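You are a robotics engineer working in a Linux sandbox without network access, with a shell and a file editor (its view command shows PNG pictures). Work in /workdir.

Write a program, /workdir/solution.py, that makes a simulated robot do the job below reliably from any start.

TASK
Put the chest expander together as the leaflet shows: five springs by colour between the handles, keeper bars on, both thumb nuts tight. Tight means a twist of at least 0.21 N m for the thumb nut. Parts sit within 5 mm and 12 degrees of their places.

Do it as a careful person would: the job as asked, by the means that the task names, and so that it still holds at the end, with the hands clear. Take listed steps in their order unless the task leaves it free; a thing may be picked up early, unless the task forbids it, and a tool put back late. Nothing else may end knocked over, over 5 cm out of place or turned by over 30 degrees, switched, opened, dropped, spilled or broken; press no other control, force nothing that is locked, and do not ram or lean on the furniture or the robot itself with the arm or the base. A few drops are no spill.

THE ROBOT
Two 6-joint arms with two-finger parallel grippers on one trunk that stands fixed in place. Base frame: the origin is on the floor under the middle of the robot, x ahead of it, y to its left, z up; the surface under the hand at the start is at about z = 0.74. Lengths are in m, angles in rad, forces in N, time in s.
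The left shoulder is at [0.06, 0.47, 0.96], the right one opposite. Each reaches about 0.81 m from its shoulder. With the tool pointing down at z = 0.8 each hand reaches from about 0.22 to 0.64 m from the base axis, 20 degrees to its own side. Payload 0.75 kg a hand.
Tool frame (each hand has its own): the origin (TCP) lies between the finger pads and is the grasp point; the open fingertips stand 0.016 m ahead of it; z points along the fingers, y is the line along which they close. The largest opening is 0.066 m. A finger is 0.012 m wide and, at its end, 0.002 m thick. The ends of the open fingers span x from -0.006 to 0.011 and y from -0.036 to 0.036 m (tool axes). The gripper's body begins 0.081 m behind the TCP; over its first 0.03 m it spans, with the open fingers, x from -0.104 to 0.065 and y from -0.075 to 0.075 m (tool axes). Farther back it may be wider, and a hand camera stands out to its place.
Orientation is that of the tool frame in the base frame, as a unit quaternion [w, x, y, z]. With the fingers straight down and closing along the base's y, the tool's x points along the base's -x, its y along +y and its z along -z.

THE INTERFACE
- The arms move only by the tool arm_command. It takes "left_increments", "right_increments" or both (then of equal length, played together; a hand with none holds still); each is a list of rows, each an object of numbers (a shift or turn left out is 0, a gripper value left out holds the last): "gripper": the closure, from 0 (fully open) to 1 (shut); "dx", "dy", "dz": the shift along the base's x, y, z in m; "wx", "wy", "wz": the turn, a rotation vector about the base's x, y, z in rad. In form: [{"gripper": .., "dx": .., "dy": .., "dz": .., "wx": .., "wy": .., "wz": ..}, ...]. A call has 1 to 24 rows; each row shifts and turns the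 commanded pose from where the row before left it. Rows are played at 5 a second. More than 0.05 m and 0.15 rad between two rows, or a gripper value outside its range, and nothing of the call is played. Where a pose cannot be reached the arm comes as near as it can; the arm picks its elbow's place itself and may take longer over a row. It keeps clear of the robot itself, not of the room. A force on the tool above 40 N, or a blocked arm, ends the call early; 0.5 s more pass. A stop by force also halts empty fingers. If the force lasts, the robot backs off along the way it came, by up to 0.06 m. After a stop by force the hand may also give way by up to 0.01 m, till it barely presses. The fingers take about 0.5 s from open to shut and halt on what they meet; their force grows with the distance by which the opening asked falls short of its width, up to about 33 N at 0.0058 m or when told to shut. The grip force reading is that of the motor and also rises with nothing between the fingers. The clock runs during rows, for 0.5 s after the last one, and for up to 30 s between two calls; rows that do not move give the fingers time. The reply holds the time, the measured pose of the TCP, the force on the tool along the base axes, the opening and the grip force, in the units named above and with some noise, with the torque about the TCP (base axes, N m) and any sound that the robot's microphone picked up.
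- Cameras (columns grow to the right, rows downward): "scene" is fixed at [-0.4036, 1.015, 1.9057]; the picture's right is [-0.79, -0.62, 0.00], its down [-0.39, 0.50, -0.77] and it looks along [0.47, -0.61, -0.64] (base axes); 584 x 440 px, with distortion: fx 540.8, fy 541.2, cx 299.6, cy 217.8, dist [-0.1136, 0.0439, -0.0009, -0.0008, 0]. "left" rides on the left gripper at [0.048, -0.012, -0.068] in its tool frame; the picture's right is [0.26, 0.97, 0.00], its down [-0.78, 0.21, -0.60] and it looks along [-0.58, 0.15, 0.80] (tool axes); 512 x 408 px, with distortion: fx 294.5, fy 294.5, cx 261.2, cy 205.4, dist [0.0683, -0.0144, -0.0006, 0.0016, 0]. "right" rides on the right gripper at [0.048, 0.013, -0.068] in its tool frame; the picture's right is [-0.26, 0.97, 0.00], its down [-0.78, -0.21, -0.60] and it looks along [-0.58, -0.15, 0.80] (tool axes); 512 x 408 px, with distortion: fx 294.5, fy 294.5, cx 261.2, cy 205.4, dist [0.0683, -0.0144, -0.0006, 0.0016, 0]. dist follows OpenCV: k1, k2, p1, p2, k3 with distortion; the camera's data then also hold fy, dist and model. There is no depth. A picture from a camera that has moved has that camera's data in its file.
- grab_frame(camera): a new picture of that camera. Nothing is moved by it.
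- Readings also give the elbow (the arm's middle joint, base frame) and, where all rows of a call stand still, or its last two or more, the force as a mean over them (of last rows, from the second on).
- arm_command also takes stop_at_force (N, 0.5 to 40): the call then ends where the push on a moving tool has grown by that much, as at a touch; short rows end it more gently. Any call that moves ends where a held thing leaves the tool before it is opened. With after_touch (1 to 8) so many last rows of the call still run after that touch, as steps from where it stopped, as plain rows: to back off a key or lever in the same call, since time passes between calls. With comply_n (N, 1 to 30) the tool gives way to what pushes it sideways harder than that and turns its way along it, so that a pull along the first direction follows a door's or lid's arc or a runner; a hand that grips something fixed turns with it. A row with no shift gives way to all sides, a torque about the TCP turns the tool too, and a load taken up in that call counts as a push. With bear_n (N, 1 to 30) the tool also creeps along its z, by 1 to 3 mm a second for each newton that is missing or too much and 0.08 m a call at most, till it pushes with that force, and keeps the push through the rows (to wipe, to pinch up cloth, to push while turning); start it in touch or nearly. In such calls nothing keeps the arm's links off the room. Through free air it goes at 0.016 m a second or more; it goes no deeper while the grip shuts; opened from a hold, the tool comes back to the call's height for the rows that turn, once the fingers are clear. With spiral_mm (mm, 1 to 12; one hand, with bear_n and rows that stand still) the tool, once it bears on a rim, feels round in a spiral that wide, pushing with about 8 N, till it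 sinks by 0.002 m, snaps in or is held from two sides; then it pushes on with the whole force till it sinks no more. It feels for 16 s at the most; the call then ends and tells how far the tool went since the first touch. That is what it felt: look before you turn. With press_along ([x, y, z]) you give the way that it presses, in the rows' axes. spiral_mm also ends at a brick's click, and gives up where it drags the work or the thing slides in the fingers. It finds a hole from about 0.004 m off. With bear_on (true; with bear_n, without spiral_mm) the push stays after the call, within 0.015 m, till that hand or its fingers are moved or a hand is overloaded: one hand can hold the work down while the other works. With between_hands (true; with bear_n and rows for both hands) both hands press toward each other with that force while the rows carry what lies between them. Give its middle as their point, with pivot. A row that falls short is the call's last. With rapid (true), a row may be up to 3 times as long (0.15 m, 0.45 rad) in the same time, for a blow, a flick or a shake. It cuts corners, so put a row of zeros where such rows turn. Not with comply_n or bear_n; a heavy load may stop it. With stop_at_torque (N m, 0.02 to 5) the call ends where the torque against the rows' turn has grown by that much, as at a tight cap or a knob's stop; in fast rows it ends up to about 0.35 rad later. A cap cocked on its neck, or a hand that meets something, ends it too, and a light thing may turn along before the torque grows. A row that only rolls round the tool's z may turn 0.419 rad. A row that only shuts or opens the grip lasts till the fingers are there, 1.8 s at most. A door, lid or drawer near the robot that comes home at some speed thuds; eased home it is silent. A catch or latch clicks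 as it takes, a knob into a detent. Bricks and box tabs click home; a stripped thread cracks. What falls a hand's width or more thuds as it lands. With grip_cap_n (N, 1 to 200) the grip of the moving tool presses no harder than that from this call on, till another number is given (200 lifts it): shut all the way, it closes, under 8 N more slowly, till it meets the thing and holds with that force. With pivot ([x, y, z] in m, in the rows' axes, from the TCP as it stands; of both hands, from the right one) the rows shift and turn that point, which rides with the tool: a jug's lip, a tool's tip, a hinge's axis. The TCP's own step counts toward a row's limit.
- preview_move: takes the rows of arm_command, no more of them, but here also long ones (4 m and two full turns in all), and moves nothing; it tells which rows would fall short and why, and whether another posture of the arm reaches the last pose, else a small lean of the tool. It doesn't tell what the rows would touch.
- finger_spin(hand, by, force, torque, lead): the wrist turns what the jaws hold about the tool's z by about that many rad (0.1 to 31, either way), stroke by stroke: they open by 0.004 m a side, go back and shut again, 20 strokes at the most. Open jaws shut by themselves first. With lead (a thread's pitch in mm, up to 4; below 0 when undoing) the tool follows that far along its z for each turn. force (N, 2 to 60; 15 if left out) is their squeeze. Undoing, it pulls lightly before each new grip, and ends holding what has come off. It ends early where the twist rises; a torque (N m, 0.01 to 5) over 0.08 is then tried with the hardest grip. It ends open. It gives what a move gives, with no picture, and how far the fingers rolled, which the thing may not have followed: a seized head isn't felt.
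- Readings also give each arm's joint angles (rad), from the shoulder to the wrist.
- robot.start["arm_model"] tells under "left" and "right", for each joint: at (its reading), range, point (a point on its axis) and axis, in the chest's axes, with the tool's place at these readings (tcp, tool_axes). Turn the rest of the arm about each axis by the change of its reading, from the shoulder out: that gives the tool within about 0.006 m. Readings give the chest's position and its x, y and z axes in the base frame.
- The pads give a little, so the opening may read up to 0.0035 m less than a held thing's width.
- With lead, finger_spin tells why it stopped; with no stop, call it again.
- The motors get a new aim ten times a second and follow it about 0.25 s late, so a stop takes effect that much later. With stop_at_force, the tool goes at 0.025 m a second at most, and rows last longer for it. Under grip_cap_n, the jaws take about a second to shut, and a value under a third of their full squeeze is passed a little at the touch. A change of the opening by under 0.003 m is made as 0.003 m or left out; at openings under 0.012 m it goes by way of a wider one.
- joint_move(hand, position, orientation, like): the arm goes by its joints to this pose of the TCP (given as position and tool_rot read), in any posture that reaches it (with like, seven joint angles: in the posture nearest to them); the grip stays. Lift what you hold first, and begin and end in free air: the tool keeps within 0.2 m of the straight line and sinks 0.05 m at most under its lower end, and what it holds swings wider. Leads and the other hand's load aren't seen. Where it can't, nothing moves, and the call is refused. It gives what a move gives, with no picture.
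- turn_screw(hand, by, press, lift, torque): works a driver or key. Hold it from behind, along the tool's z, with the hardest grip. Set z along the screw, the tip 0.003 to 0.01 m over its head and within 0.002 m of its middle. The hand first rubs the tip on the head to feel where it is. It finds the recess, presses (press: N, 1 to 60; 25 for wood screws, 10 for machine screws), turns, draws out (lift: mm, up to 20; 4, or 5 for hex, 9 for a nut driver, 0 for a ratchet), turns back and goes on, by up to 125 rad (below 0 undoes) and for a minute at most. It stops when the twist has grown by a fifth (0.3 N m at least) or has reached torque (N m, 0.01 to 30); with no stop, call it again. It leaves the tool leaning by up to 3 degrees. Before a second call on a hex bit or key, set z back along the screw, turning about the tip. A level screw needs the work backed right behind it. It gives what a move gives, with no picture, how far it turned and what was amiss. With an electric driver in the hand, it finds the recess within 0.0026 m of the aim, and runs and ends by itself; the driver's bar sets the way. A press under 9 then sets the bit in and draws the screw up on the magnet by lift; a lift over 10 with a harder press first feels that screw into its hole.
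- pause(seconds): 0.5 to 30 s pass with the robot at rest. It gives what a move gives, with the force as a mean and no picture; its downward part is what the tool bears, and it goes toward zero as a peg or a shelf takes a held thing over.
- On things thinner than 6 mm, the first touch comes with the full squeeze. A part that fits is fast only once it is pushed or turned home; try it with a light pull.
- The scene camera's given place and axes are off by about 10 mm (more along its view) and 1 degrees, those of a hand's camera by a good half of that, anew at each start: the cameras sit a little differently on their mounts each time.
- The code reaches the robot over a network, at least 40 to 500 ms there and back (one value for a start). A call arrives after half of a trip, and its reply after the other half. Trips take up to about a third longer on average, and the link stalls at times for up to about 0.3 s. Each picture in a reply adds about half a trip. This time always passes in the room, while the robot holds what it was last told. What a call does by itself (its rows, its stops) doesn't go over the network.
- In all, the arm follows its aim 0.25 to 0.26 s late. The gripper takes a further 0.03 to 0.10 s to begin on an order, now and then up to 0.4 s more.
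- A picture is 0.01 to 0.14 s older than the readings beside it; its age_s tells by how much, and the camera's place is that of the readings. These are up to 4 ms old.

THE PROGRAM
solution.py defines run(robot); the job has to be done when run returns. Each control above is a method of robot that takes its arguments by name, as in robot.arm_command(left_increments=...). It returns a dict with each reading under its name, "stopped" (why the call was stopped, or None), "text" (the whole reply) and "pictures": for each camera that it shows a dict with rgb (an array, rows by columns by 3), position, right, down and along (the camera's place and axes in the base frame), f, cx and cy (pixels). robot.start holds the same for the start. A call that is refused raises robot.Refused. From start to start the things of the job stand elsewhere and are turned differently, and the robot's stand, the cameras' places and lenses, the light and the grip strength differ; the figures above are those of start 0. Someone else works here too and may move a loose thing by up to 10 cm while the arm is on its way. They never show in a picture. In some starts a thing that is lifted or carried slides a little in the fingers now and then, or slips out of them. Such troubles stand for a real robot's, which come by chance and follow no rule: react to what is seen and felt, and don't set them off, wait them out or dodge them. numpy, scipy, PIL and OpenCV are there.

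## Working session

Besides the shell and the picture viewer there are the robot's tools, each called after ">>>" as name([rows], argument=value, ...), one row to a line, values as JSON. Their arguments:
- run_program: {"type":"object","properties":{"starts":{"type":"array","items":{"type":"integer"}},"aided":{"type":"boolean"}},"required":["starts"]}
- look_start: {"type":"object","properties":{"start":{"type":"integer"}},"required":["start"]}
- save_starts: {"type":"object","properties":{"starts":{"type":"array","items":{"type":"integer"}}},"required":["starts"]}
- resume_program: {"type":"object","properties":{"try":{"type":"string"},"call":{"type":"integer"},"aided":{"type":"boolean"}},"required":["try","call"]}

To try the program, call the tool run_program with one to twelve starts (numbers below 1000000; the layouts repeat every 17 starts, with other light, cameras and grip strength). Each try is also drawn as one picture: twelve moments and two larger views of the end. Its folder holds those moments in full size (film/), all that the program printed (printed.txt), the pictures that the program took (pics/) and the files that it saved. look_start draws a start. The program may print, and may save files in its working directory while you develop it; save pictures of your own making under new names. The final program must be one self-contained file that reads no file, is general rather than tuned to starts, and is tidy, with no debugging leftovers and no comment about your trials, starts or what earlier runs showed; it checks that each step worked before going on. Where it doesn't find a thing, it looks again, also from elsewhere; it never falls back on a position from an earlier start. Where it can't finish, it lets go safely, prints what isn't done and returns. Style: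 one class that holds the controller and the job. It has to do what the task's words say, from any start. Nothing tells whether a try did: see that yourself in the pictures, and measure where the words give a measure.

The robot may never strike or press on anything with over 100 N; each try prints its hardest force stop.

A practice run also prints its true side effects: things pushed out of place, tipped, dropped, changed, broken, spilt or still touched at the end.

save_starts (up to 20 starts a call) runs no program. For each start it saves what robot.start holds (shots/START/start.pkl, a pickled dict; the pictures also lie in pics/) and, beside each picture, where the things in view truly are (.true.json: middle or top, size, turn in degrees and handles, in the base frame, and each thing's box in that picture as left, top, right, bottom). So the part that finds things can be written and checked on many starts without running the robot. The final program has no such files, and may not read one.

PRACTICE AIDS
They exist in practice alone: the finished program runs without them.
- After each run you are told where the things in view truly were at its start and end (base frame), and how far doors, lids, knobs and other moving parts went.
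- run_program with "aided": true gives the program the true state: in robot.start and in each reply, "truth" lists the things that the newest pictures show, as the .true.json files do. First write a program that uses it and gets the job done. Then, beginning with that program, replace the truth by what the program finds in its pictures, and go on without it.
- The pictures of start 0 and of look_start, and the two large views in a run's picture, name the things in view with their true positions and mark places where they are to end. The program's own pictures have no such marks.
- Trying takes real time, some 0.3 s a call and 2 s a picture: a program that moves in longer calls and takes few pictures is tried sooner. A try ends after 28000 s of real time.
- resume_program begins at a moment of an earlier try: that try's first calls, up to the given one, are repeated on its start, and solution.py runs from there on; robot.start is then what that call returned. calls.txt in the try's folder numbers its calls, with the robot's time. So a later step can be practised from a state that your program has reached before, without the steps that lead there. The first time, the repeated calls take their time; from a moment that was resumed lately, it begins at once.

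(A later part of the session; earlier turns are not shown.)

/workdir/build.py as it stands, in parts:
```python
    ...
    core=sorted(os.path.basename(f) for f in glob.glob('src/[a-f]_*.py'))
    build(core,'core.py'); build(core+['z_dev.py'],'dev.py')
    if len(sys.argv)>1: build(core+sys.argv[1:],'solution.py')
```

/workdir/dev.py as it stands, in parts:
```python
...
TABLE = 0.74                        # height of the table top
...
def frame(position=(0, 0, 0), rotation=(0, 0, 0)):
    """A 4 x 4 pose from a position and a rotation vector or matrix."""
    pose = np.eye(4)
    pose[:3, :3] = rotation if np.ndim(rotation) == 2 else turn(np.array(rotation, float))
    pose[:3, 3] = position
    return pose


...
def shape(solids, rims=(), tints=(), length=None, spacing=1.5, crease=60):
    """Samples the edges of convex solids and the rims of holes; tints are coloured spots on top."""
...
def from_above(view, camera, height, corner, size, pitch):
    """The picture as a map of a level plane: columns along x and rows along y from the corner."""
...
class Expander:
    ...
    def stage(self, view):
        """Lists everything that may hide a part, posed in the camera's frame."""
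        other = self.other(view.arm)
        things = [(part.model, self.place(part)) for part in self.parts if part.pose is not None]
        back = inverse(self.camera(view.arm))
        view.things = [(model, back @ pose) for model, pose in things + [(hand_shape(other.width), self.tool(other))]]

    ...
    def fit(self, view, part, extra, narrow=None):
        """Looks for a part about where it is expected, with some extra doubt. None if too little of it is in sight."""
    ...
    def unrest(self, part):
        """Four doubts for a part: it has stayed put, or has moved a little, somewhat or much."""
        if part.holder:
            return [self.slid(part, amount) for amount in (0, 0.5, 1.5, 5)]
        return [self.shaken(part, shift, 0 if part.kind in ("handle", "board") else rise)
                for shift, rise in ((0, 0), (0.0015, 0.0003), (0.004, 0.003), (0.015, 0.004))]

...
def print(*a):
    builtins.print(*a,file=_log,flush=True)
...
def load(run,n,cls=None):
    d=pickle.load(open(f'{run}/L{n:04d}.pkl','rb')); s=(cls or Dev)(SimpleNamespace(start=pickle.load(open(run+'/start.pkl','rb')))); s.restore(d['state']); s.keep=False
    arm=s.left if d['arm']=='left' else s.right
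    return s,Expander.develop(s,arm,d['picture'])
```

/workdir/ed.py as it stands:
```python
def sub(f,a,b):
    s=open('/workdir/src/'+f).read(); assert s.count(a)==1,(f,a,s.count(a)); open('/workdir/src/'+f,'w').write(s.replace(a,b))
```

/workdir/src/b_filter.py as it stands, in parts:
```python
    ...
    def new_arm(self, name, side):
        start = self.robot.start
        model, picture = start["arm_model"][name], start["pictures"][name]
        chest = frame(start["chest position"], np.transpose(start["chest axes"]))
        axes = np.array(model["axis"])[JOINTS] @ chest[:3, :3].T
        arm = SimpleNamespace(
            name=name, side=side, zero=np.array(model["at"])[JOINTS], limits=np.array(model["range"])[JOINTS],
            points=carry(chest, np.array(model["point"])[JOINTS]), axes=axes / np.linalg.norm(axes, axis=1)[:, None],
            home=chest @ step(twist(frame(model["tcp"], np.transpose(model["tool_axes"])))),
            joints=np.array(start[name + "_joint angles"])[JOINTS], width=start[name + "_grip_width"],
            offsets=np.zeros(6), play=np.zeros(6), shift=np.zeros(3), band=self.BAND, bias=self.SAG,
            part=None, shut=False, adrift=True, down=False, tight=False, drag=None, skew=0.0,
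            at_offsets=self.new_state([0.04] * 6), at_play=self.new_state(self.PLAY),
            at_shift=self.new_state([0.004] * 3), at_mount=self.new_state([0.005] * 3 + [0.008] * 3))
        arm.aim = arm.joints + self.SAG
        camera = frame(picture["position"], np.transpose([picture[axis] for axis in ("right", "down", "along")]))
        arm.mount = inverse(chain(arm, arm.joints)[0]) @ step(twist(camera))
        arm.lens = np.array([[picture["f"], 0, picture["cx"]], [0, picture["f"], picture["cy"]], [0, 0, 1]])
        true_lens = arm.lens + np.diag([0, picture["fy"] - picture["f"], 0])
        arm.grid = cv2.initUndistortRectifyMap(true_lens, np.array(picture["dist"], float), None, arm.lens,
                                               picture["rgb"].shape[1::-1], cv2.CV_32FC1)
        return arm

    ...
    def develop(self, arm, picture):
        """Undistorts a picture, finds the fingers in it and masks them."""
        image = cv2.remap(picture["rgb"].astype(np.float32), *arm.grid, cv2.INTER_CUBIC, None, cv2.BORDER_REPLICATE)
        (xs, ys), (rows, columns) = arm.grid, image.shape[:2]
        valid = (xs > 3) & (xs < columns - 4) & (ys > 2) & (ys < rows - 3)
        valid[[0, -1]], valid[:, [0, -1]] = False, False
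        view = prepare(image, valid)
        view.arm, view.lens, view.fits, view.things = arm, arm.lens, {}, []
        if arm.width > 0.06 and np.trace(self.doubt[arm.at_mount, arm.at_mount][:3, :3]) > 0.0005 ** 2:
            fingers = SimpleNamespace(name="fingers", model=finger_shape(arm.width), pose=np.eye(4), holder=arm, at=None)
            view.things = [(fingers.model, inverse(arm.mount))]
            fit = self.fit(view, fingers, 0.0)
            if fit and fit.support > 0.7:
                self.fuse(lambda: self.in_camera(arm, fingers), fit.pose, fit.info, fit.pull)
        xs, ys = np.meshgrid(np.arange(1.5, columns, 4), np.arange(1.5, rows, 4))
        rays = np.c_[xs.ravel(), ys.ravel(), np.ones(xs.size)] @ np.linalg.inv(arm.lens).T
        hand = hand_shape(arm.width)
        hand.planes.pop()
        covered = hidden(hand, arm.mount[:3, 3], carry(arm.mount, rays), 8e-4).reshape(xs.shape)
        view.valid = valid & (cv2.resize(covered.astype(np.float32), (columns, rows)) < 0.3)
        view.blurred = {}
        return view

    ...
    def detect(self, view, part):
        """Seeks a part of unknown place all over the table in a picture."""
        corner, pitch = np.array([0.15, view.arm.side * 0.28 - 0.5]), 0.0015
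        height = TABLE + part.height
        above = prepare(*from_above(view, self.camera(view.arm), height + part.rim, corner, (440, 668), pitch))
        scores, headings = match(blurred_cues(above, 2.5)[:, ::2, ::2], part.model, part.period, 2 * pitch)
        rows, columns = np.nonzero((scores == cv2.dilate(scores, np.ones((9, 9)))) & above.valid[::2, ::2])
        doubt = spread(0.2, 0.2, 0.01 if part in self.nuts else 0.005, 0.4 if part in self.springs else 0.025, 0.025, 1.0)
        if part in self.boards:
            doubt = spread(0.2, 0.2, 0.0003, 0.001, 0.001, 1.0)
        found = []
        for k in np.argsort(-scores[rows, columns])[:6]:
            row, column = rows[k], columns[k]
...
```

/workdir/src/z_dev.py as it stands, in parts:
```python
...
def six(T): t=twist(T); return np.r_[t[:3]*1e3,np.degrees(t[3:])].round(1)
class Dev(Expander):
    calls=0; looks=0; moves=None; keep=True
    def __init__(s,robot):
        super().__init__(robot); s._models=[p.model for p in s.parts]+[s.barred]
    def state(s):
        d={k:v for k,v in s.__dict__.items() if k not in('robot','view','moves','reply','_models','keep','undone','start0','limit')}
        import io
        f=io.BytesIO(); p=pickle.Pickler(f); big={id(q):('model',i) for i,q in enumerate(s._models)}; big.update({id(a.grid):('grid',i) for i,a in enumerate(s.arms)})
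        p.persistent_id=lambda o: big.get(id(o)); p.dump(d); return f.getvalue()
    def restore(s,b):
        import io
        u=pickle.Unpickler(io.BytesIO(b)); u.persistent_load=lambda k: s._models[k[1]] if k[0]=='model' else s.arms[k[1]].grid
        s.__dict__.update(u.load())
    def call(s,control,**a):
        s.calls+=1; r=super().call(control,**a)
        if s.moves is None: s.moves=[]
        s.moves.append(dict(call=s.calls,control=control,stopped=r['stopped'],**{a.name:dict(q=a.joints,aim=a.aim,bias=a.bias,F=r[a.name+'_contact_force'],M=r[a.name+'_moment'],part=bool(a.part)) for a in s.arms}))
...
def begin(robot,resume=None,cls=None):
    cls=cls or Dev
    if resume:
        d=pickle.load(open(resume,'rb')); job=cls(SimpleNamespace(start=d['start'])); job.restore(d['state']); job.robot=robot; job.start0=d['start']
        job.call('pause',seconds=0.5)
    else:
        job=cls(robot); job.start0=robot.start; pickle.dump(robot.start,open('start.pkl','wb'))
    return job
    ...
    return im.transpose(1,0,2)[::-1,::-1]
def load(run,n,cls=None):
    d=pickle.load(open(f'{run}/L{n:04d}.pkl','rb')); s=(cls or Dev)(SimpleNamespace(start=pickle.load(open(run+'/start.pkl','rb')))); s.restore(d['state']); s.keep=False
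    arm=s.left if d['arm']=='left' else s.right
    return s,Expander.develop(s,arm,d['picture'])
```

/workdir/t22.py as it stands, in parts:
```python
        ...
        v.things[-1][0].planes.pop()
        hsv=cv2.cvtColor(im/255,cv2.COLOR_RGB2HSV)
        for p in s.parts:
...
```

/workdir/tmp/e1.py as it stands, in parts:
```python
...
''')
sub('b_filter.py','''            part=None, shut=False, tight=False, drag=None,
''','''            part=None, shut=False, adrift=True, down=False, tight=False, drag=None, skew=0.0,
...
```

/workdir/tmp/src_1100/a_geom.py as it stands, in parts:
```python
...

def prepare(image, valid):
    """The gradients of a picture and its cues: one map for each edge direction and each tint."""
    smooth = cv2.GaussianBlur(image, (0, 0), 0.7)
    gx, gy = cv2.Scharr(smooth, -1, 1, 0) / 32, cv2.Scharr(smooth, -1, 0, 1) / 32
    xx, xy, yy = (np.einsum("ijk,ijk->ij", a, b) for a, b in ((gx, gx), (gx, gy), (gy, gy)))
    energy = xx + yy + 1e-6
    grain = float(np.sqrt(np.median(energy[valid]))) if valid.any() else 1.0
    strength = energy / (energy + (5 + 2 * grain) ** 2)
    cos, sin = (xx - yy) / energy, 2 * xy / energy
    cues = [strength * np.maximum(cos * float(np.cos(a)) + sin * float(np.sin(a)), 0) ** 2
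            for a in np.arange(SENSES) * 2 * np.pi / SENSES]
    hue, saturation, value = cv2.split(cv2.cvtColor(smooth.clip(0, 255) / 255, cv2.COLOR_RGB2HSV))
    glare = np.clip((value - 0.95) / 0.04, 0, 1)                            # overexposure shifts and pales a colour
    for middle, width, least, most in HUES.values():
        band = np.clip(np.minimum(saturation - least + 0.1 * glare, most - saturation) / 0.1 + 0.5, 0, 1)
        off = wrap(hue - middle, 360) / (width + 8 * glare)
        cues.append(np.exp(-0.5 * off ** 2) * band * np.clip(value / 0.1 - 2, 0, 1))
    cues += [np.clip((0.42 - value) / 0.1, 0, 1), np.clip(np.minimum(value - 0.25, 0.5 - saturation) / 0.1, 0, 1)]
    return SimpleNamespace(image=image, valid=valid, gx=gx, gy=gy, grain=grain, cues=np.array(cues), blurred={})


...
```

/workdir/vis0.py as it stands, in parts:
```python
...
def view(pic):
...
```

View /workdir/tmp/m.png

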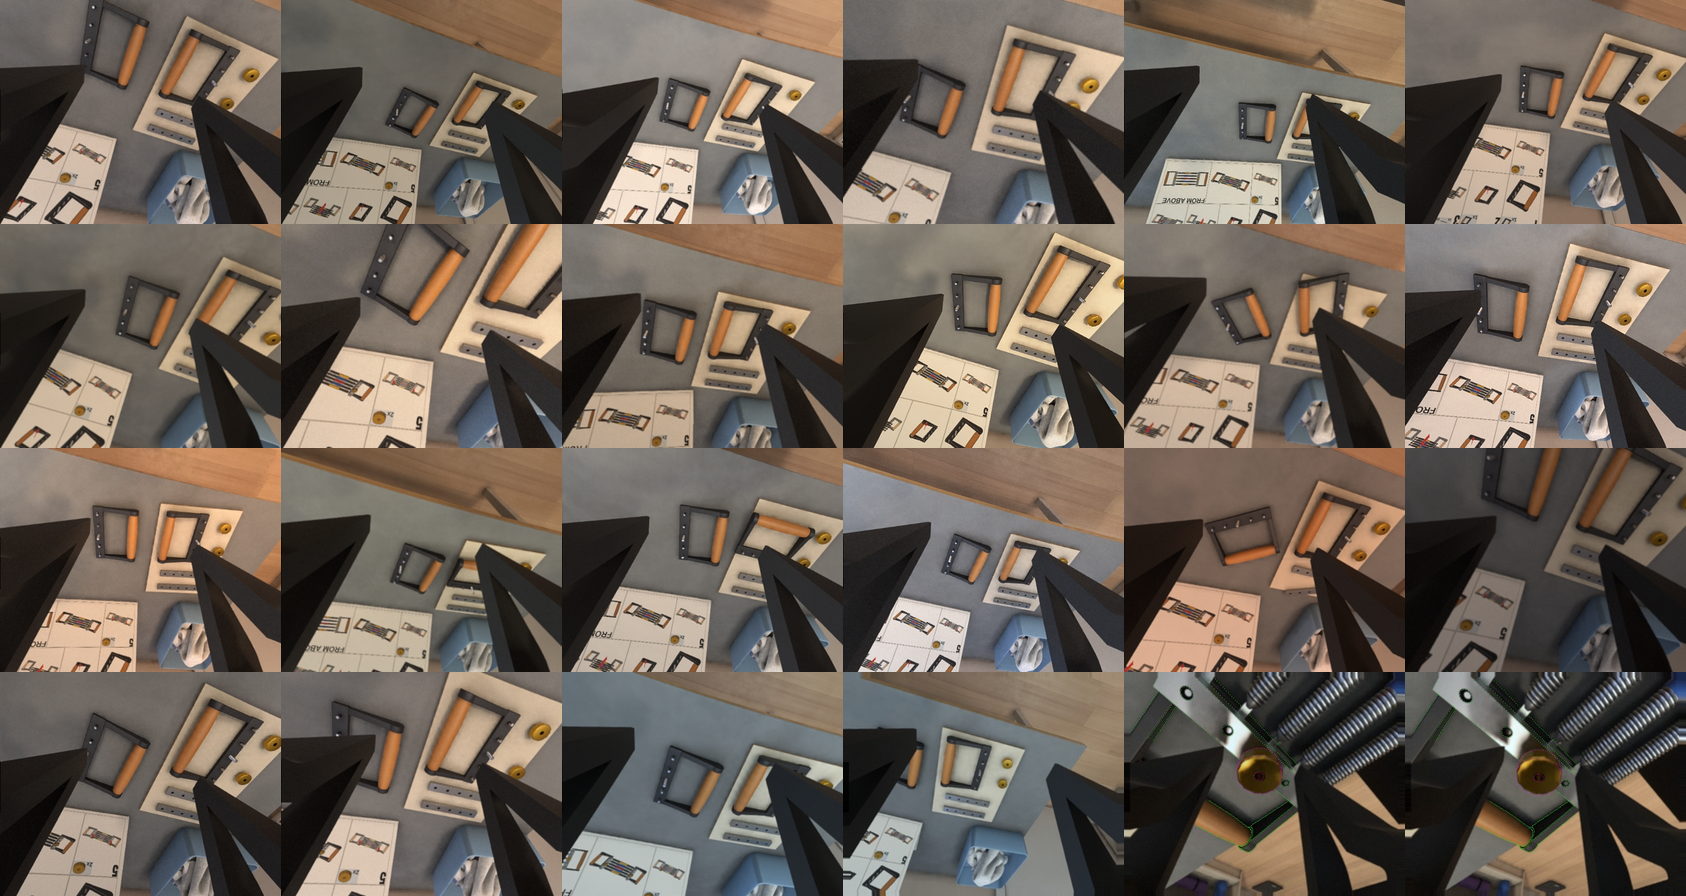

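```bash
cd /workdir; export OMP_NUM_THREADS=1; cat > t23.py <<'E'
import sys,glob
from dev import *
for n in (711,743):
    s,v=load('runs/024_start19',n); s.stage(v); nut=v.arm.nut
    for lv,d in enumerate(s.unrest(nut)):
        f=s.fit(v,nut,d); print(n,lv,f and (round(f.support,2),round(f.tint,2),round(f.share,2)))
for k in list(range(17))+list(range(100,120)):
    st=pickle.load(open(f'shots/{k}/start.pkl','rb')); out=[]
    for name,side in (('left',1),('right',-1)):
        p=st['pictures'][name]
        cam=frame(p['position'],np.transpose([p[a] for a in('right','down','along')]))
        lens=np.array([[p['f'],0,p['cx']],[0,p['f'],p['cy']],[0,0,1]])
        v=SimpleNamespace(image=p['rgb'].astype(np.float32),valid=np.ones(p['rgb'].shape[:2],bool),lens=lens)
        im,ok=from_above(v,cam,TABLE,(0.36,-0.25),(80,125),0.004)
        c=im[ok]; m=c.max(1); grey=(np.ptp(c,axis=1)<0.3*m)&(m>55)
        out.append(f"{ok.sum():5d} {grey.sum():5d} {np.median(c[grey],axis=0)}")
        a=p['rgb'].reshape(-1,3).astype(float); m=a.max(1); g=(np.ptp(a,axis=1)<0.3*m)&(m>55); out.append(str(np.median(a[g],axis=0)))
    print(k,' | '.join(out))
E
python3 t23.py
```

```text
711 0 (np.float64(0.73), np.float32(0.32), 1.0)
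711 1 (np.float64(0.75), np.float32(0.33), 1.0)
711 2 (np.float64(0.69), np.float32(0.33), 1.0)
711 3 (np.float64(0.67), np.float32(0.36), 1.0)
743 0 (np.float64(0.75), np.float32(0.35), 1.0)
743 1 (np.float64(0.74), np.float32(0.34), 1.0)
743 2 (np.float64(0.81), np.float32(0.34), 1.0)
743 3 (np.float64(0.76), np.float32(0.34), 1.0)
0  8232  4323 [107.37109  99.4375   89.     ] | [122. 112. 102.] |  7497  4783 [109.234375 102.328125  90.99805 ] | [125. 119. 109.]
1  8057  5898 [132.13867 126.9375  123.31543] | [135. 129. 125.] |  8985  6188 [139.      132.63135 127.76758] | [142. 135. 131.]
2  6389  4737 [129.63086 131.52148 131.8125 ] | [139. 138. 135.] |  7826  7502 [160.875   162.19922 164.125  ] | [159. 159. 160.]
3  9925  5833 [120.0625  105.90039  94.61719] | [126. 112. 102.] |  7988  5299 [117.16113 108.46875 101.35547] | [119. 110. 102.]
4  2614  1326 [71.       70.828125 63.70703 ] | [89. 87. 80.] |  8861  7433 [112.23047 113.46875 105.21875] | [129. 131. 123.]
5  9802  6277 [106.625   105.11719 103.03906] | [108. 107. 105.] |  7557  5276 [129.49414 125.03027 119.18945] | [130. 124. 118.]
6  8099  4795 [129.07812 120.44141 108.22266] | [135. 126. 113.] |  7655  4366 [140.      131.36328 120.69141] | [137. 128. 118.]
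7  8155  5785 [129.27734 115.52734 105.4375 ] | [134. 120. 109.] |  9670  8746 [146.66406 135.80566 127.80859] | [162. 149. 137.]
8  6080  3339 [113.06641  111.21875  105.958984] | [120. 117. 113.] |  7746  5753 [136.3125  135.10938 131.99023] | [141. 139. 135.]
9  9697  6372 [144.8457  134.66064 121.37598] | [167. 157. 146.] |  6096  4809 [148.79785 142.46289 135.21875] | [148. 142. 136.]
10  7754  4919 [117.98047  117.356445 118.19238 ] | [123. 121. 121.] |  7952  5514 [137.06152 133.39355 134.05469] | [137. 131. 132.]
11     0     0 [nan nan nan] | [167. 145. 129.] |  8370  6893 [149.77148 143.39062 136.9375 ] | [154. 149. 140.]
12  8747  5868 [138.85303  124.009766 116.50391 ] | [140. 126. 117.] |  3820  2953 [168.23242 161.10938 155.92969] | [162. 155. 150.]
13  6388  4528 [100.6875  110.36914 116.12305] | [109. 116. 117.] |  6259  5099 [144.16797 149.71875 151.95215] | [140. 143. 146.]
14  5169  2754 [94.53711  90.154785 85.04297 ] | [104. 101.  96.] |  9618  6528 [111.12109 112.99121 110.50098] | [120. 121. 118.]
15  6213  4171 [91.4375   91.58984  93.140625] | [93. 93. 94.] |  9845  7333 [102.     104.125  105.5625] | [109. 109. 109.]
16  7917  5465 [126.16113 113.21875  99.     ] | [135. 121. 107.] |  8783  5738 [114.11328 104.28125  94.77734] | [120. 110.  99.]
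100  4681  2854 [106.23047 100.5625   96.97949] | [114. 107. 101.] |  8372  5785 [113.131836 113.53418  115.      ] | [121. 119. 121.]
101  8053  5122 [98.      94.65332 87.70703] | [103.  99.  91.] |  8389  5617 [127.0293 122.6875 113.    ] | [132. 128. 117.]
102  9803  6614 [139.17578 133.625   126.75   ] | [147. 141. 136.] |  6381  4853 [125.91406 124.21875 120.84766] | [126. 124. 121.]
103  3393  1818 [106.836426 102.68555   99.90723 ] | [121. 115. 110.] |  9710  6969 [132.72266 132.46875 132.8457 ] | [131. 130. 131.]
104  9116  6241 [121.36719 123.07617 119.05078] | [126. 126. 120.] |  8501  6772 [116.5     122.7207  123.04004] | [112. 117. 117.]
105  9864  6541 [116.15039 107.92969 101.     ] | [121. 112. 105.] |  5896  4101 [136.95703 124.84375 114.96875] | [135. 123. 114.]
106  5282  3580 [105.50098   99.052734  89.64844 ] | [109. 103.  93.] |  9861  6631 [113.      105.15234  95.1875 ] | [130. 122. 111.]
107  6438  4721 [130.27734 117.58789 105.8125 ] | [132. 119. 109.] |  7579  5462 [151.88232 141.66016 131.96094] | [148. 136. 129.]
108  5584  3308 [118.       111.978516 105.757324] | [127. 118. 108.] |  7750  5217 [126.64453 125.50781 122.61426] | [120. 118. 116.]
109  5945  3405 [126.5625   120.546875 109.625   ] | [140. 132. 117.] |  9553  6312 [134.1377  133.47461 125.8584 ] | [143. 140. 130.]
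110  6363  3975 [113.39551 104.77539  95.45703] | [121. 112. 103.] |  9850  6716 [109.2334  107.18408  99.84961] | [118. 117. 110.]
111  8246  5794 [124.33887  116.5      111.509766] | [146. 137. 134.] |  6425  5536 [125.706055 130.39062  135.18652 ] | [127. 133. 140.]
112  6440  4250 [140.13867 124.05029 111.84961] | [147. 128. 114.] |  9920  7131 [132.27344  126.427734 118.53027 ] | [139. 132. 125.]
113  7681  4785 [118.68359  115.325195 105.28125 ] | [125. 121. 111.] |     0     0 [nan nan nan] | [118. 108. 101.]
114  9830  6878 [114.28955  110.66748  106.106445] | [119. 116. 112.] |  3399  2534 [138.84375 137.      128.     ] | [131. 127. 116.]
115  8013  4982 [130.04395 129.96875 134.07617] | [135. 132. 135.] |     0     0 [nan nan nan] | [124. 108.  98.]
116  6221  2558 [117.1084   96.03467  84.     ] | [117.  96.  84.] |  9264  6383 [149.57031 141.875   137.64844] | [156. 145. 138.]
117  3371  1815 [65.509766 62.92285  61.890625] | [71. 68. 67.] |  7765  5744 [111.163574 105.331055 100.73926 ] | [126. 119. 114.]
118  3761  2528 [101.899414  96.78125   93.14111 ] | [109. 103.  98.] |  8703  5610 [99.62549 94.56055 90.72266] | [104.  98.  93.]
119  6423  3992 [115.930664 108.396484 103.51172 ] | [122. 114. 109.] |  5600  3960 [132.4707  121.90234 113.68164] | [131. 119. 111.]
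numpy/_core/fromnumeric.py:3860: RuntimeWarning: Mean of empty slice.
  return _methods._mean(a, axis=axis, dtype=dtype,
numpy/_core/_methods.py:136: RuntimeWarning: invalid value encountered in divide
  ret = um.true_divide(
```

```bash
cd /workdir; export OMP_NUM_THREADS=1; cp -r src tmp/src_1240; cat > e.py <<'E'
import sys; sys.path.insert(0,'/workdir')
from ed import sub
sub('a_geom.py','''def prepare(image, valid):
    """The gradients of a picture and its cues: one map for each edge direction and each tint."""''','''def white_balance(image):
    """The gain for each colour that makes the picture's greyish parts, mostly the table, a middle grey."""
    value = image.max(2)
    grey = (np.ptp(image, axis=2) < 0.3 * value) & (value > 0.45 * np.percentile(value, 70))
    return 125 / np.median(image[grey], axis=0)


def prepare(image, valid, gains):
    """The gradients of a balanced picture and its cues: one map for each edge direction and each tint."""''')
sub('a_geom.py','''cv2.cvtColor(smooth.clip(0, 255) / 255, cv2.COLOR_RGB2HSV))
    glare = np.clip((value - 0.95) / 0.04, 0, 1)                            # overexposure shifts and pales a colour''','''cv2.cvtColor(smooth.clip(0) / 255, cv2.COLOR_RGB2HSV))
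    glare = np.clip(((smooth / gains).max(2) - 242) / 10, 0, 1)             # overexposure shifts and pales a colour''')
sub('b_filter.py','''        (xs, ys), (rows, columns) = arm.grid, image.shape[:2]
''','''        arm.gains = white_balance(image) if arm.gains is None else arm.gains
        (xs, ys), (rows, columns) = arm.grid, image.shape[:2]
''')
sub('b_filter.py','view = prepare(image, valid)','view = prepare(image * arm.gains, valid, arm.gains)')
sub('b_filter.py','corner, (440, 668), pitch))','corner, (440, 668), pitch), view.arm.gains)')
sub('b_filter.py','part=None, shut=False,','gains=None, part=None, shut=False,')
sub('z_dev.py','''        s.__dict__.update(u.load())
''','''        s.__dict__.update(u.load())
        for a in s.arms:
            if not hasattr(a,'gains'): a.gains=OLD_GAINS.get(a.name)
''')
sub('z_dev.py','class Dev(Expander):','OLD_GAINS={}\nclass Dev(Expander):')
sub('z_dev.py','''def load(run,n,cls=None):
''','''def old_gains(run):
    import glob
    OLD_GAINS.clear()
    for f in sorted(glob.glob(run+'/L*.pkl'))[:14]:
        d=pickle.load(open(f,'rb'))
        if d['arm'] not in OLD_GAINS: OLD_GAINS[d['arm']]=white_balance(d['picture']['rgb'].astype(np.float32))
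def load(run,n,cls=None):
    old_gains(run)
''')
sub('z_dev.py','''        d=pickle.load(open(resume,'rb')); job''','''        old_gains(resume.rsplit('/',1)[0]); d=pickle.load(open(resume,'rb')); job''')
E
python3 e.py; python3 build.py; sed -i "s/    out={}/    out={}; old_gains(run); print({k:v.round(2) for k,v in OLD_GAINS.items()})/; s/hsv=cv2.cvtColor(im\/255/hsv=cv2.cvtColor(im*OLD_GAINS[arm.name]\/255/" t22.py; python3 t22.py | cut -c1-260
```

```text
{'left': array([0.94, 0.98, 1.01], dtype=float32), 'right': array([0.91, 1.02, 1.06], dtype=float32)}
022_start1 l bar-lig 154 0.09 0.56 | boa-bei 37 0.18 0.78 | han-dar 14 0.05 0.22 | han-ora 28 0.57 0.71 | nut-yel 42 0.71 0.59 | spr-blu 217 0.70 0.75 | spr-red 3 0.74 0.84 | spr-yel 46 0.81 0.93
022_start1 r bar-lig 212 0.20 0.57 | boa-dar 210 0.12 0.29 | han-dar 205 0.06 0.30 | han-ora 35 0.36 0.72 | nut-yel 40 0.76 0.45 | spr-blu 217 0.70 0.88 | spr-red 2 0.65 0.84 | spr-yel 57 0.63 0.91
{'left': array([1.14, 1.15, 1.15], dtype=float32), 'right': array([0.9 , 0.99, 1.01], dtype=float32)}
022_start10 l bar-lig 226 0.08 0.53 | boa-bei 37 0.16 0.77 | han-dar 232 0.05 0.22 | han-ora 28 0.58 0.73 | nut-yel 41 0.75 0.62 | spr-red 3 0.74 0.77
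022_start10 r bar-lig 214 0.18 0.67 | boa-dar 211 0.14 0.27 | han-dar 208 0.07 0.30 | han-ora 37 0.36 0.70 | nut-yel 39 0.72 0.14 | spr-blu 217 0.66 0.85 | spr-red 1 0.63 0.78 | spr-yel 54 0.60 0.86
{'left': array([0.81, 0.87, 0.92], dtype=float32), 'right': array([0.89, 0.98, 1.04], dtype=float32)}
022_start11 l bar-lig 220 0.10 0.48 | boa-bei 51 0.12 0.70 | han-dar 224 0.07 0.22 | han-ora 30 0.53 0.69 | nut-yel 43 0.73 0.47 | spr-blu 216 0.72 0.79 | spr-red 3 0.66 0.79 | spr-yel 55 0.61 0.80
022_start11 r bar-lig 209 0.18 0.85 | boa-dar 213 0.13 0.31 | han-dar 211 0.08 0.30 | han-ora 85 0.26 0.55 | nut-yel 40 0.77 0.45 | spr-blu 215 0.69 0.94 | spr-red 1 0.60 0.84 | spr-yel 69 0.43 0.90
{'left': array([0.78, 0.88, 0.96], dtype=float32), 'right': array([0.81, 0.86, 0.91], dtype=float32)}
022_start12 l bar-lig 224 0.09 0.43 | boa-bei 41 0.12 0.67 | han-dar 232 0.07 0.22 | han-ora 29 0.55 0.64 | nut-yel 42 0.75 0.50 | spr-red -1 0.59 0.74
022_start12 r bar-lig 220 0.14 0.85 | boa-dar 229 0.11 0.26 | han-dar 38 0.09 0.28 | han-ora 28 0.51 0.70 | nut-yel 36 0.62 0.52 | spr-blu 219 0.65 0.74 | spr-red 1 0.57 0.72 | spr-yel 57 0.49 0.75
{'left': array([0.95, 0.96, 0.98], dtype=float32), 'right': array([0.76, 0.79, 0.79], dtype=float32)}
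022_start2 l bar-lig 220 0.15 0.72 | boa-bei 40 0.13 0.82 | han-dar 225 0.06 0.26 | han-ora 27 0.52 0.76 | nut-yel 43 0.71 0.66 | spr-blu 216 0.70 0.76 | spr-red 3 0.70 0.81 | spr-yel 55 0.57 0.84
022_start2 r bar-lig 198 0.06 0.75 | boa-dar 217 0.11 0.27 | han-dar 35 0.06 0.31 | han-ora 34 0.27 0.59 | nut-yel 39 0.63 0.59 | spr-blu 216 0.64 0.76 | spr-red 0 0.59 0.71 | spr-yel 59 0.51 0.75
{'left': array([0.98, 1.1 , 1.2 ], dtype=float32), 'right': array([1.12, 1.21, 1.3 ], dtype=float32)}
022_start3 l bar-lig 229 0.05 0.54 | boa-bei 37 0.18 0.79 | han-dar 93 0.05 0.23 | han-ora 26 0.59 0.68 | nut-yel 42 0.75 0.58 | spr-blu 219 0.66 0.75 | spr-red 3 0.72 0.84 | spr-yel 45 0.79 0.92
022_start3 r bar-lig 222 0.19 0.68 | boa-dar 228 0.10 0.26 | han-dar 19 0.07 0.28 | han-ora 30 0.30 0.87 | nut-yel 44 0.67 0.61 | spr-blu 219 0.68 0.84 | spr-red 3 0.72 0.82 | spr-yel 46 0.74 0.93
{'left': array([1.4 , 1.4 , 1.51], dtype=float32), 'right': array([1.24, 1.28, 1.34], dtype=float32)}
022_start4 l bar-lig 233 0.13 0.58 | boa-bei 39 0.17 0.88 | han-dar 10 0.04 0.22 | han-ora 29 0.60 0.81 | nut-yel 39 0.79 0.56
022_start4 r boa-dar 208 0.12 0.37 | han-dar 36 0.04 0.02 | han-ora 32 0.61 0.70 | spr-blu 216 0.73 1.16 | spr-red 3 0.71 1.05 | spr-yel 57 0.60 1.17
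{'left': array([0.89, 0.92, 0.98], dtype=float32), 'right': array([0.95, 1.01, 1.05], dtype=float32)}
022_start5 l bar-lig 224 0.11 0.47 | boa-bei 36 0.11 0.64 | han-dar 231 0.10 0.20 | han-ora 27 0.55 0.56 | nut-yel 44 0.71 0.50
022_start5 r bar-lig 215 0.21 0.69 | boa-dar 217 0.10 0.30 | han-dar 216 0.08 0.29 | han-ora 30 0.61 0.82 | nut-yel 41 0.74 0.44 | spr-blu 218 0.66 0.79 | spr-red 3 0.64 0.82 | spr-yel 51 0.66 0.95
{'left': array([0.87, 0.94, 1.07], dtype=float32), 'right': array([0.95, 1.02, 1.11], dtype=float32)}
022_start6 l bar-lig 225 0.11 0.56 | boa-bei 34 0.12 0.74 | han-dar 237 0.08 0.24 | han-ora 27 0.54 0.73 | nut-yel 42 0.72 0.57 | spr-blu 219 0.68 0.79 | spr-red 3 0.70 0.78
022_start6 r bar-lig 120 0.07 0.61 | boa-dar 239 0.05 0.26 | han-dar 17 0.09 0.26 | han-ora 31 0.27 0.73 | nut-yel 32 0.71 0.15 | spr-blu 218 0.64 0.77 | spr-red 2 0.67 0.78 | spr-yel 51 0.58 0.85
{'left': array([0.98, 1.1 , 1.2 ], dtype=float32), 'right': array([1.04, 1.12, 1.17], dtype=float32)}
022_start7 l bar-lig 224 0.15 0.68 | boa-bei 40 0.15 0.80 | han-dar 227 0.05 0.24 | han-ora 28 0.55 0.69 | nut-yel 40 0.75 0.44 | spr-blu 218 0.67 0.86 | spr-red 1 0.66 0.90 | spr-yel 48 0.68 0.94
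022_start7 r bar-lig 220 0.17 1.09 | boa-dar 15 0.04 0.33 | han-ora 29 0.55 0.97 | spr-blu 217 0.64 0.95 | spr-red 2 0.65 1.02 | spr-yel 55 0.57 1.03
{'left': array([1.02, 1.06, 1.11], dtype=float32), 'right': array([0.98, 1.05, 1.09], dtype=float32)}
022_start8 l bar-lig 220 0.09 0.53 | boa-bei 39 0.16 0.77 | han-dar 227 0.04 0.24 | han-ora 28 0.53 0.58 | nut-yel 42 0.74 0.57 | spr-blu 217 0.71 0.80 | spr-red 3 0.74 0.85 | spr-yel 48 0.79 0.92
022_start8 r bar-lig 214 0.06 0.45 | boa-dar 210 0.14 0.30 | han-dar 209 0.07 0.32 | han-ora 31 0.42 0.71 | nut-yel 40 0.57 0.19 | spr-blu 217 0.69 0.87 | spr-red 2 0.67 0.80 | spr-yel 52 0.70 0.92
{'left': array([0.74, 0.8 , 0.89], dtype=float32), 'right': array([0.69, 0.72, 0.75], dtype=float32)}
022_start9 l bar-lig 225 0.14 0.48 | boa-bei 39 0.13 0.67 | han-dar 234 0.07 0.22 | han-ora 29 0.54 0.66 | nut-yel 42 0.74 0.44 | spr-blu 216 0.71 0.79 | spr-red 2 0.64 0.74 | spr-yel 58 0.50 0.73
022_start9 r bar-lig 223 0.16 0.62 | boa-dar 225 0.14 0.25 | han-dar 20 0.05 0.24 | han-ora 31 0.54 0.61 | nut-yel 43 0.73 0.48 | spr-blu 217 0.70 0.73 | spr-red 1 0.63 0.66 | spr-yel 63 0.50 0.69
{'left': array([1.04, 1.03, 1.07], dtype=float32)}
024_start13 l 
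024_start13 r 
{'left': array([1.1 , 1.16, 1.21], dtype=float32), 'right': array([1.06, 1.15, 1.23], dtype=float32)}
024_start14 l bar-lig 129 0.12 0.57 | boa-bei 39 0.17 0.77 | han-dar 230 0.05 0.23 | han-ora 28 0.56 0.70 | nut-yel 40 0.74 0.56 | spr-blu 217 0.72 0.89 | spr-red 3 0.73 0.94 | spr-yel 48 0.80 1.02
024_start14 r bar-lig 216 0.23 0.60 | boa-dar 211 0.20 0.32 | han-dar 201 0.11 0.33 | han-ora 53 0.10 0.82 | nut-yel 42 0.73 0.46 | spr-blu 217 0.74 1.03 | spr-red 2 0.67 0.95 | spr-yel 54 0.68 1.04
{'left': array([1.33, 1.36, 1.36], dtype=float32), 'right': array([1.37, 1.4 , 1.39], dtype=float32)}
024_start15 l bar-lig 219 0.16 0.60 | boa-bei 38 0.16 0.83 | han-dar 223 0.08 0.25 | han-ora 26 0.53 0.78 | nut-yel 41 0.76 0.67 | spr-blu 218 0.70 0.87 | spr-red 3 0.72 0.95 | spr-yel 45 0.79 1.11
024_start15 r bar-lig 214 0.26 0.70 | boa-dar 212 0.09 0.31 | han-dar 48 0.08 0.37 | han-ora 33 0.25 0.79 | nut-yel 45 0.67 0.71 | spr-blu 218 0.69 0.99 | spr-red 1 0.65 1.04 | spr-yel 47 0.75 1.17
{'left': array([0.95, 1.06, 1.19], dtype=float32), 'right': array([1.26, 1.36, 1.45], dtype=float32)}
024_start16 l bar-lig 229 0.07 0.43 | boa-bei 38 0.17 0.72 | han-dar -11 0.05 0.19 | han-ora 28 0.59 0.68 | nut-yel 41 0.77 0.58 | spr-blu 218 0.73 0.77 | spr-red 4 0.76 0.83 | spr-yel 47 0.81 0.89
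024_start16 r bar-lig 15 0.13 0.47 | boa-dar 235 0.03 0.29 | han-dar 24 0.06 0.26 | han-ora 28 0.48 0.89 | nut-yel 34 0.69 0.53 | spr-blu 218 0.68 0.93 | spr-red 3 0.73 1.00 | spr-yel 47 0.72 1.13
{'left': array([0.84, 0.87, 0.93], dtype=float32), 'right': array([0.93, 0.93, 0.98], dtype=float32)}
024_start17 l bar-lig 220 0.21 0.60 | boa-bei 41 0.11 0.66 | han-dar 221 0.13 0.22 | han-ora 28 0.50 0.57 | nut-yel 46 0.71 0.54 | spr-red 2 0.69 0.79
024_start17 r bar-lig 229 0.16 0.54 | boa-dar 225 0.14 0.25 | han-dar 11 0.06 0.25 | han-ora 29 0.53 0.76 | nut-yel 43 0.69 0.47 | spr-blu 218 0.68 0.78 | spr-red 1 0.65 0.78 | spr-yel 51 0.63 0.81
{'left': array([0.94, 1.02, 1.1 ], dtype=float32), 'right': array([1.02, 1.11, 1.15], dtype=float32)}
024_start18 l bar-lig 222 0.08 0.54 | boa-bei 35 0.16 0.79 | han-dar 222 0.06 0.24 | han-ora 27 0.56 0.77 | nut-yel 44 0.73 0.70 | spr-blu 218 0.69 0.76 | spr-red 3 0.73 0.88 | spr-yel 49 0.74 0.92
024_start18 r bar-lig 215 0.21 0.75 | boa-dar 215 0.09 0.30 | han-dar 213 0.07 0.34 | han-ora 29 0.57 0.87 | nut-yel 40 0.75 0.44 | spr-blu 217 0.66 0.88 | spr-red 2 0.63 0.86 | spr-yel 48 0.66 0.98
{'left': array([1.05, 1.08, 1.14], dtype=float32), 'right': array([0.95, 1.04, 1.1 ], dtype=float32)}
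024_start19 l bar-lig 221 0.17 0.54 | boa-bei 43 0.14 0.72 | han-dar 222 0.06 0.19 | han-ora 29 0.57 0.65 | nut-yel 44 0.74 0.55 | spr-blu 217 0.73 0.74 | spr-red 3 0.74 0.71
024_start19 r bar-lig 220 0.21 0.80 | boa-dar 229 0.06 0.26 | han-dar 247 0.06 0.24 | han-ora 29 0.57 0.78 | nut-yel 45 0.72 0.80 | spr-blu 218 0.66 0.79 | spr-red 1 0.67 0.67 | spr-yel 48 0.67 0.88
{'left': array([0.91, 0.99, 1.08], dtype=float32), 'right': array([1.04, 1.12, 1.17], dtype=float32)}
024_start21 l bar-lig 222 0.10 0.54 | boa-bei 38 0.17 0.81 | han-dar 19 0.05 0.25 | han-ora 28 0.55 0.76 | nut-yel 43 0.74 0.58 | spr-blu 217 0.70 0.87 | spr-red 4 0.73 0.91 | spr-yel 55 0.68 0.91
024_start21 r bar-lig 213 0.15 0.84 | boa-dar 238 0.04 0.28 | han-dar 28 0.05 0.30 | han-ora 27 0.56 0.81 | nut-yel 47 0.67 0.58 | spr-blu 217 0.67 0.84 | spr-red 3 0.67 0.89 | spr-yel 51 0.63 0.95
{'left': array([1.16, 1.23, 1.26], dtype=float32), 'right': array([1.37, 1.44, 1.45], dtype=float32)}
024_start23 l bar-lig 226 0.09 0.58 | boa-bei 36 0.15 0.81 | han-dar 231 0.08 0.23 | han-ora 26 0.55 0.73 | nut-yel 42 0.74 0.55 | spr-blu 218 0.73 0.83 | spr-red 2 0.73 0.87 | spr-yel 46 0.82 0.99
024_start23 r bar-lig 150 0.11 0.65 | boa-dar 218 0.16 0.28 | han-dar 174 0.04 0.38 | han-ora 27 0.53 0.71 | nut-yel 41 0.77 0.49 | spr-blu 219 0.70 0.89 | spr-red -0 0.65 0.84 | spr-yel 47 0.72 1.04
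{'left': array([0.93, 1.02, 1.05], dtype=float32), 'right': array([0.83, 0.89, 0.86], dtype=float32)}
024_start26 l bar-lig 217 0.10 0.51 | boa-bei 47 0.12 0.72 | han-dar 220 0.06 0.22 | han-ora 28 0.53 0.56 | nut-yel 43 0.74 0.50 | spr-blu 218 0.71 0.69 | spr-red 3 0.72 0.74 | spr-yel 50 0.76 0.80
024_start26 r bar-lig 215 0.15 0.48 | boa-dar 209 0.14 0.23 | han-ora 30 0.52 0.69 | nut-yel 40 0.74 0.38 | spr-blu 217 0.67 0.68 | spr-red 2 0.65 0.65 | spr-yel 51 0.65 0.77
{'left': array([1.17, 1.29, 1.44], dtype=float32), 'right': array([1.21, 1.3 , 1.37], dtype=float32)}
024_start27 l bar-lig 222 0.05 0.48 | boa-bei 40 0.18 0.74 | han-dar 47 0.05 0.21 | han-ora 27 0.60 0.71 | nut-yel 42 0.77 0.60
024_start27 r boa-dar -11 0.04 0.29 | nut-yel 44 0.71 0.75 | spr-blu 218 0.65 0.84 | spr-red 3 0.71 0.99 | spr-yel 45 0.74 1.06
{'left': array([1.08, 1.16, 1.3 ], dtype=float32), 'right': array([0.98, 1.03, 1.13], dtype=float32)}
024_start28 l bar-lig 226 0.10 0.55 | boa-bei 38 0.18 0.85 | han-dar 225 0.04 0.20 | han-ora 27 0.57 0.71 | nut-yel 41 0.77 0.57
024_start28 r boa-dar 220 0.07 0.28 | han-dar 226 0.07 0.25 | han-ora 29 0.60 0.77 | spr-blu 219 0.67 0.79 | spr-red 1 0.64 0.79 | spr-yel 48 0.73 0.98
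```

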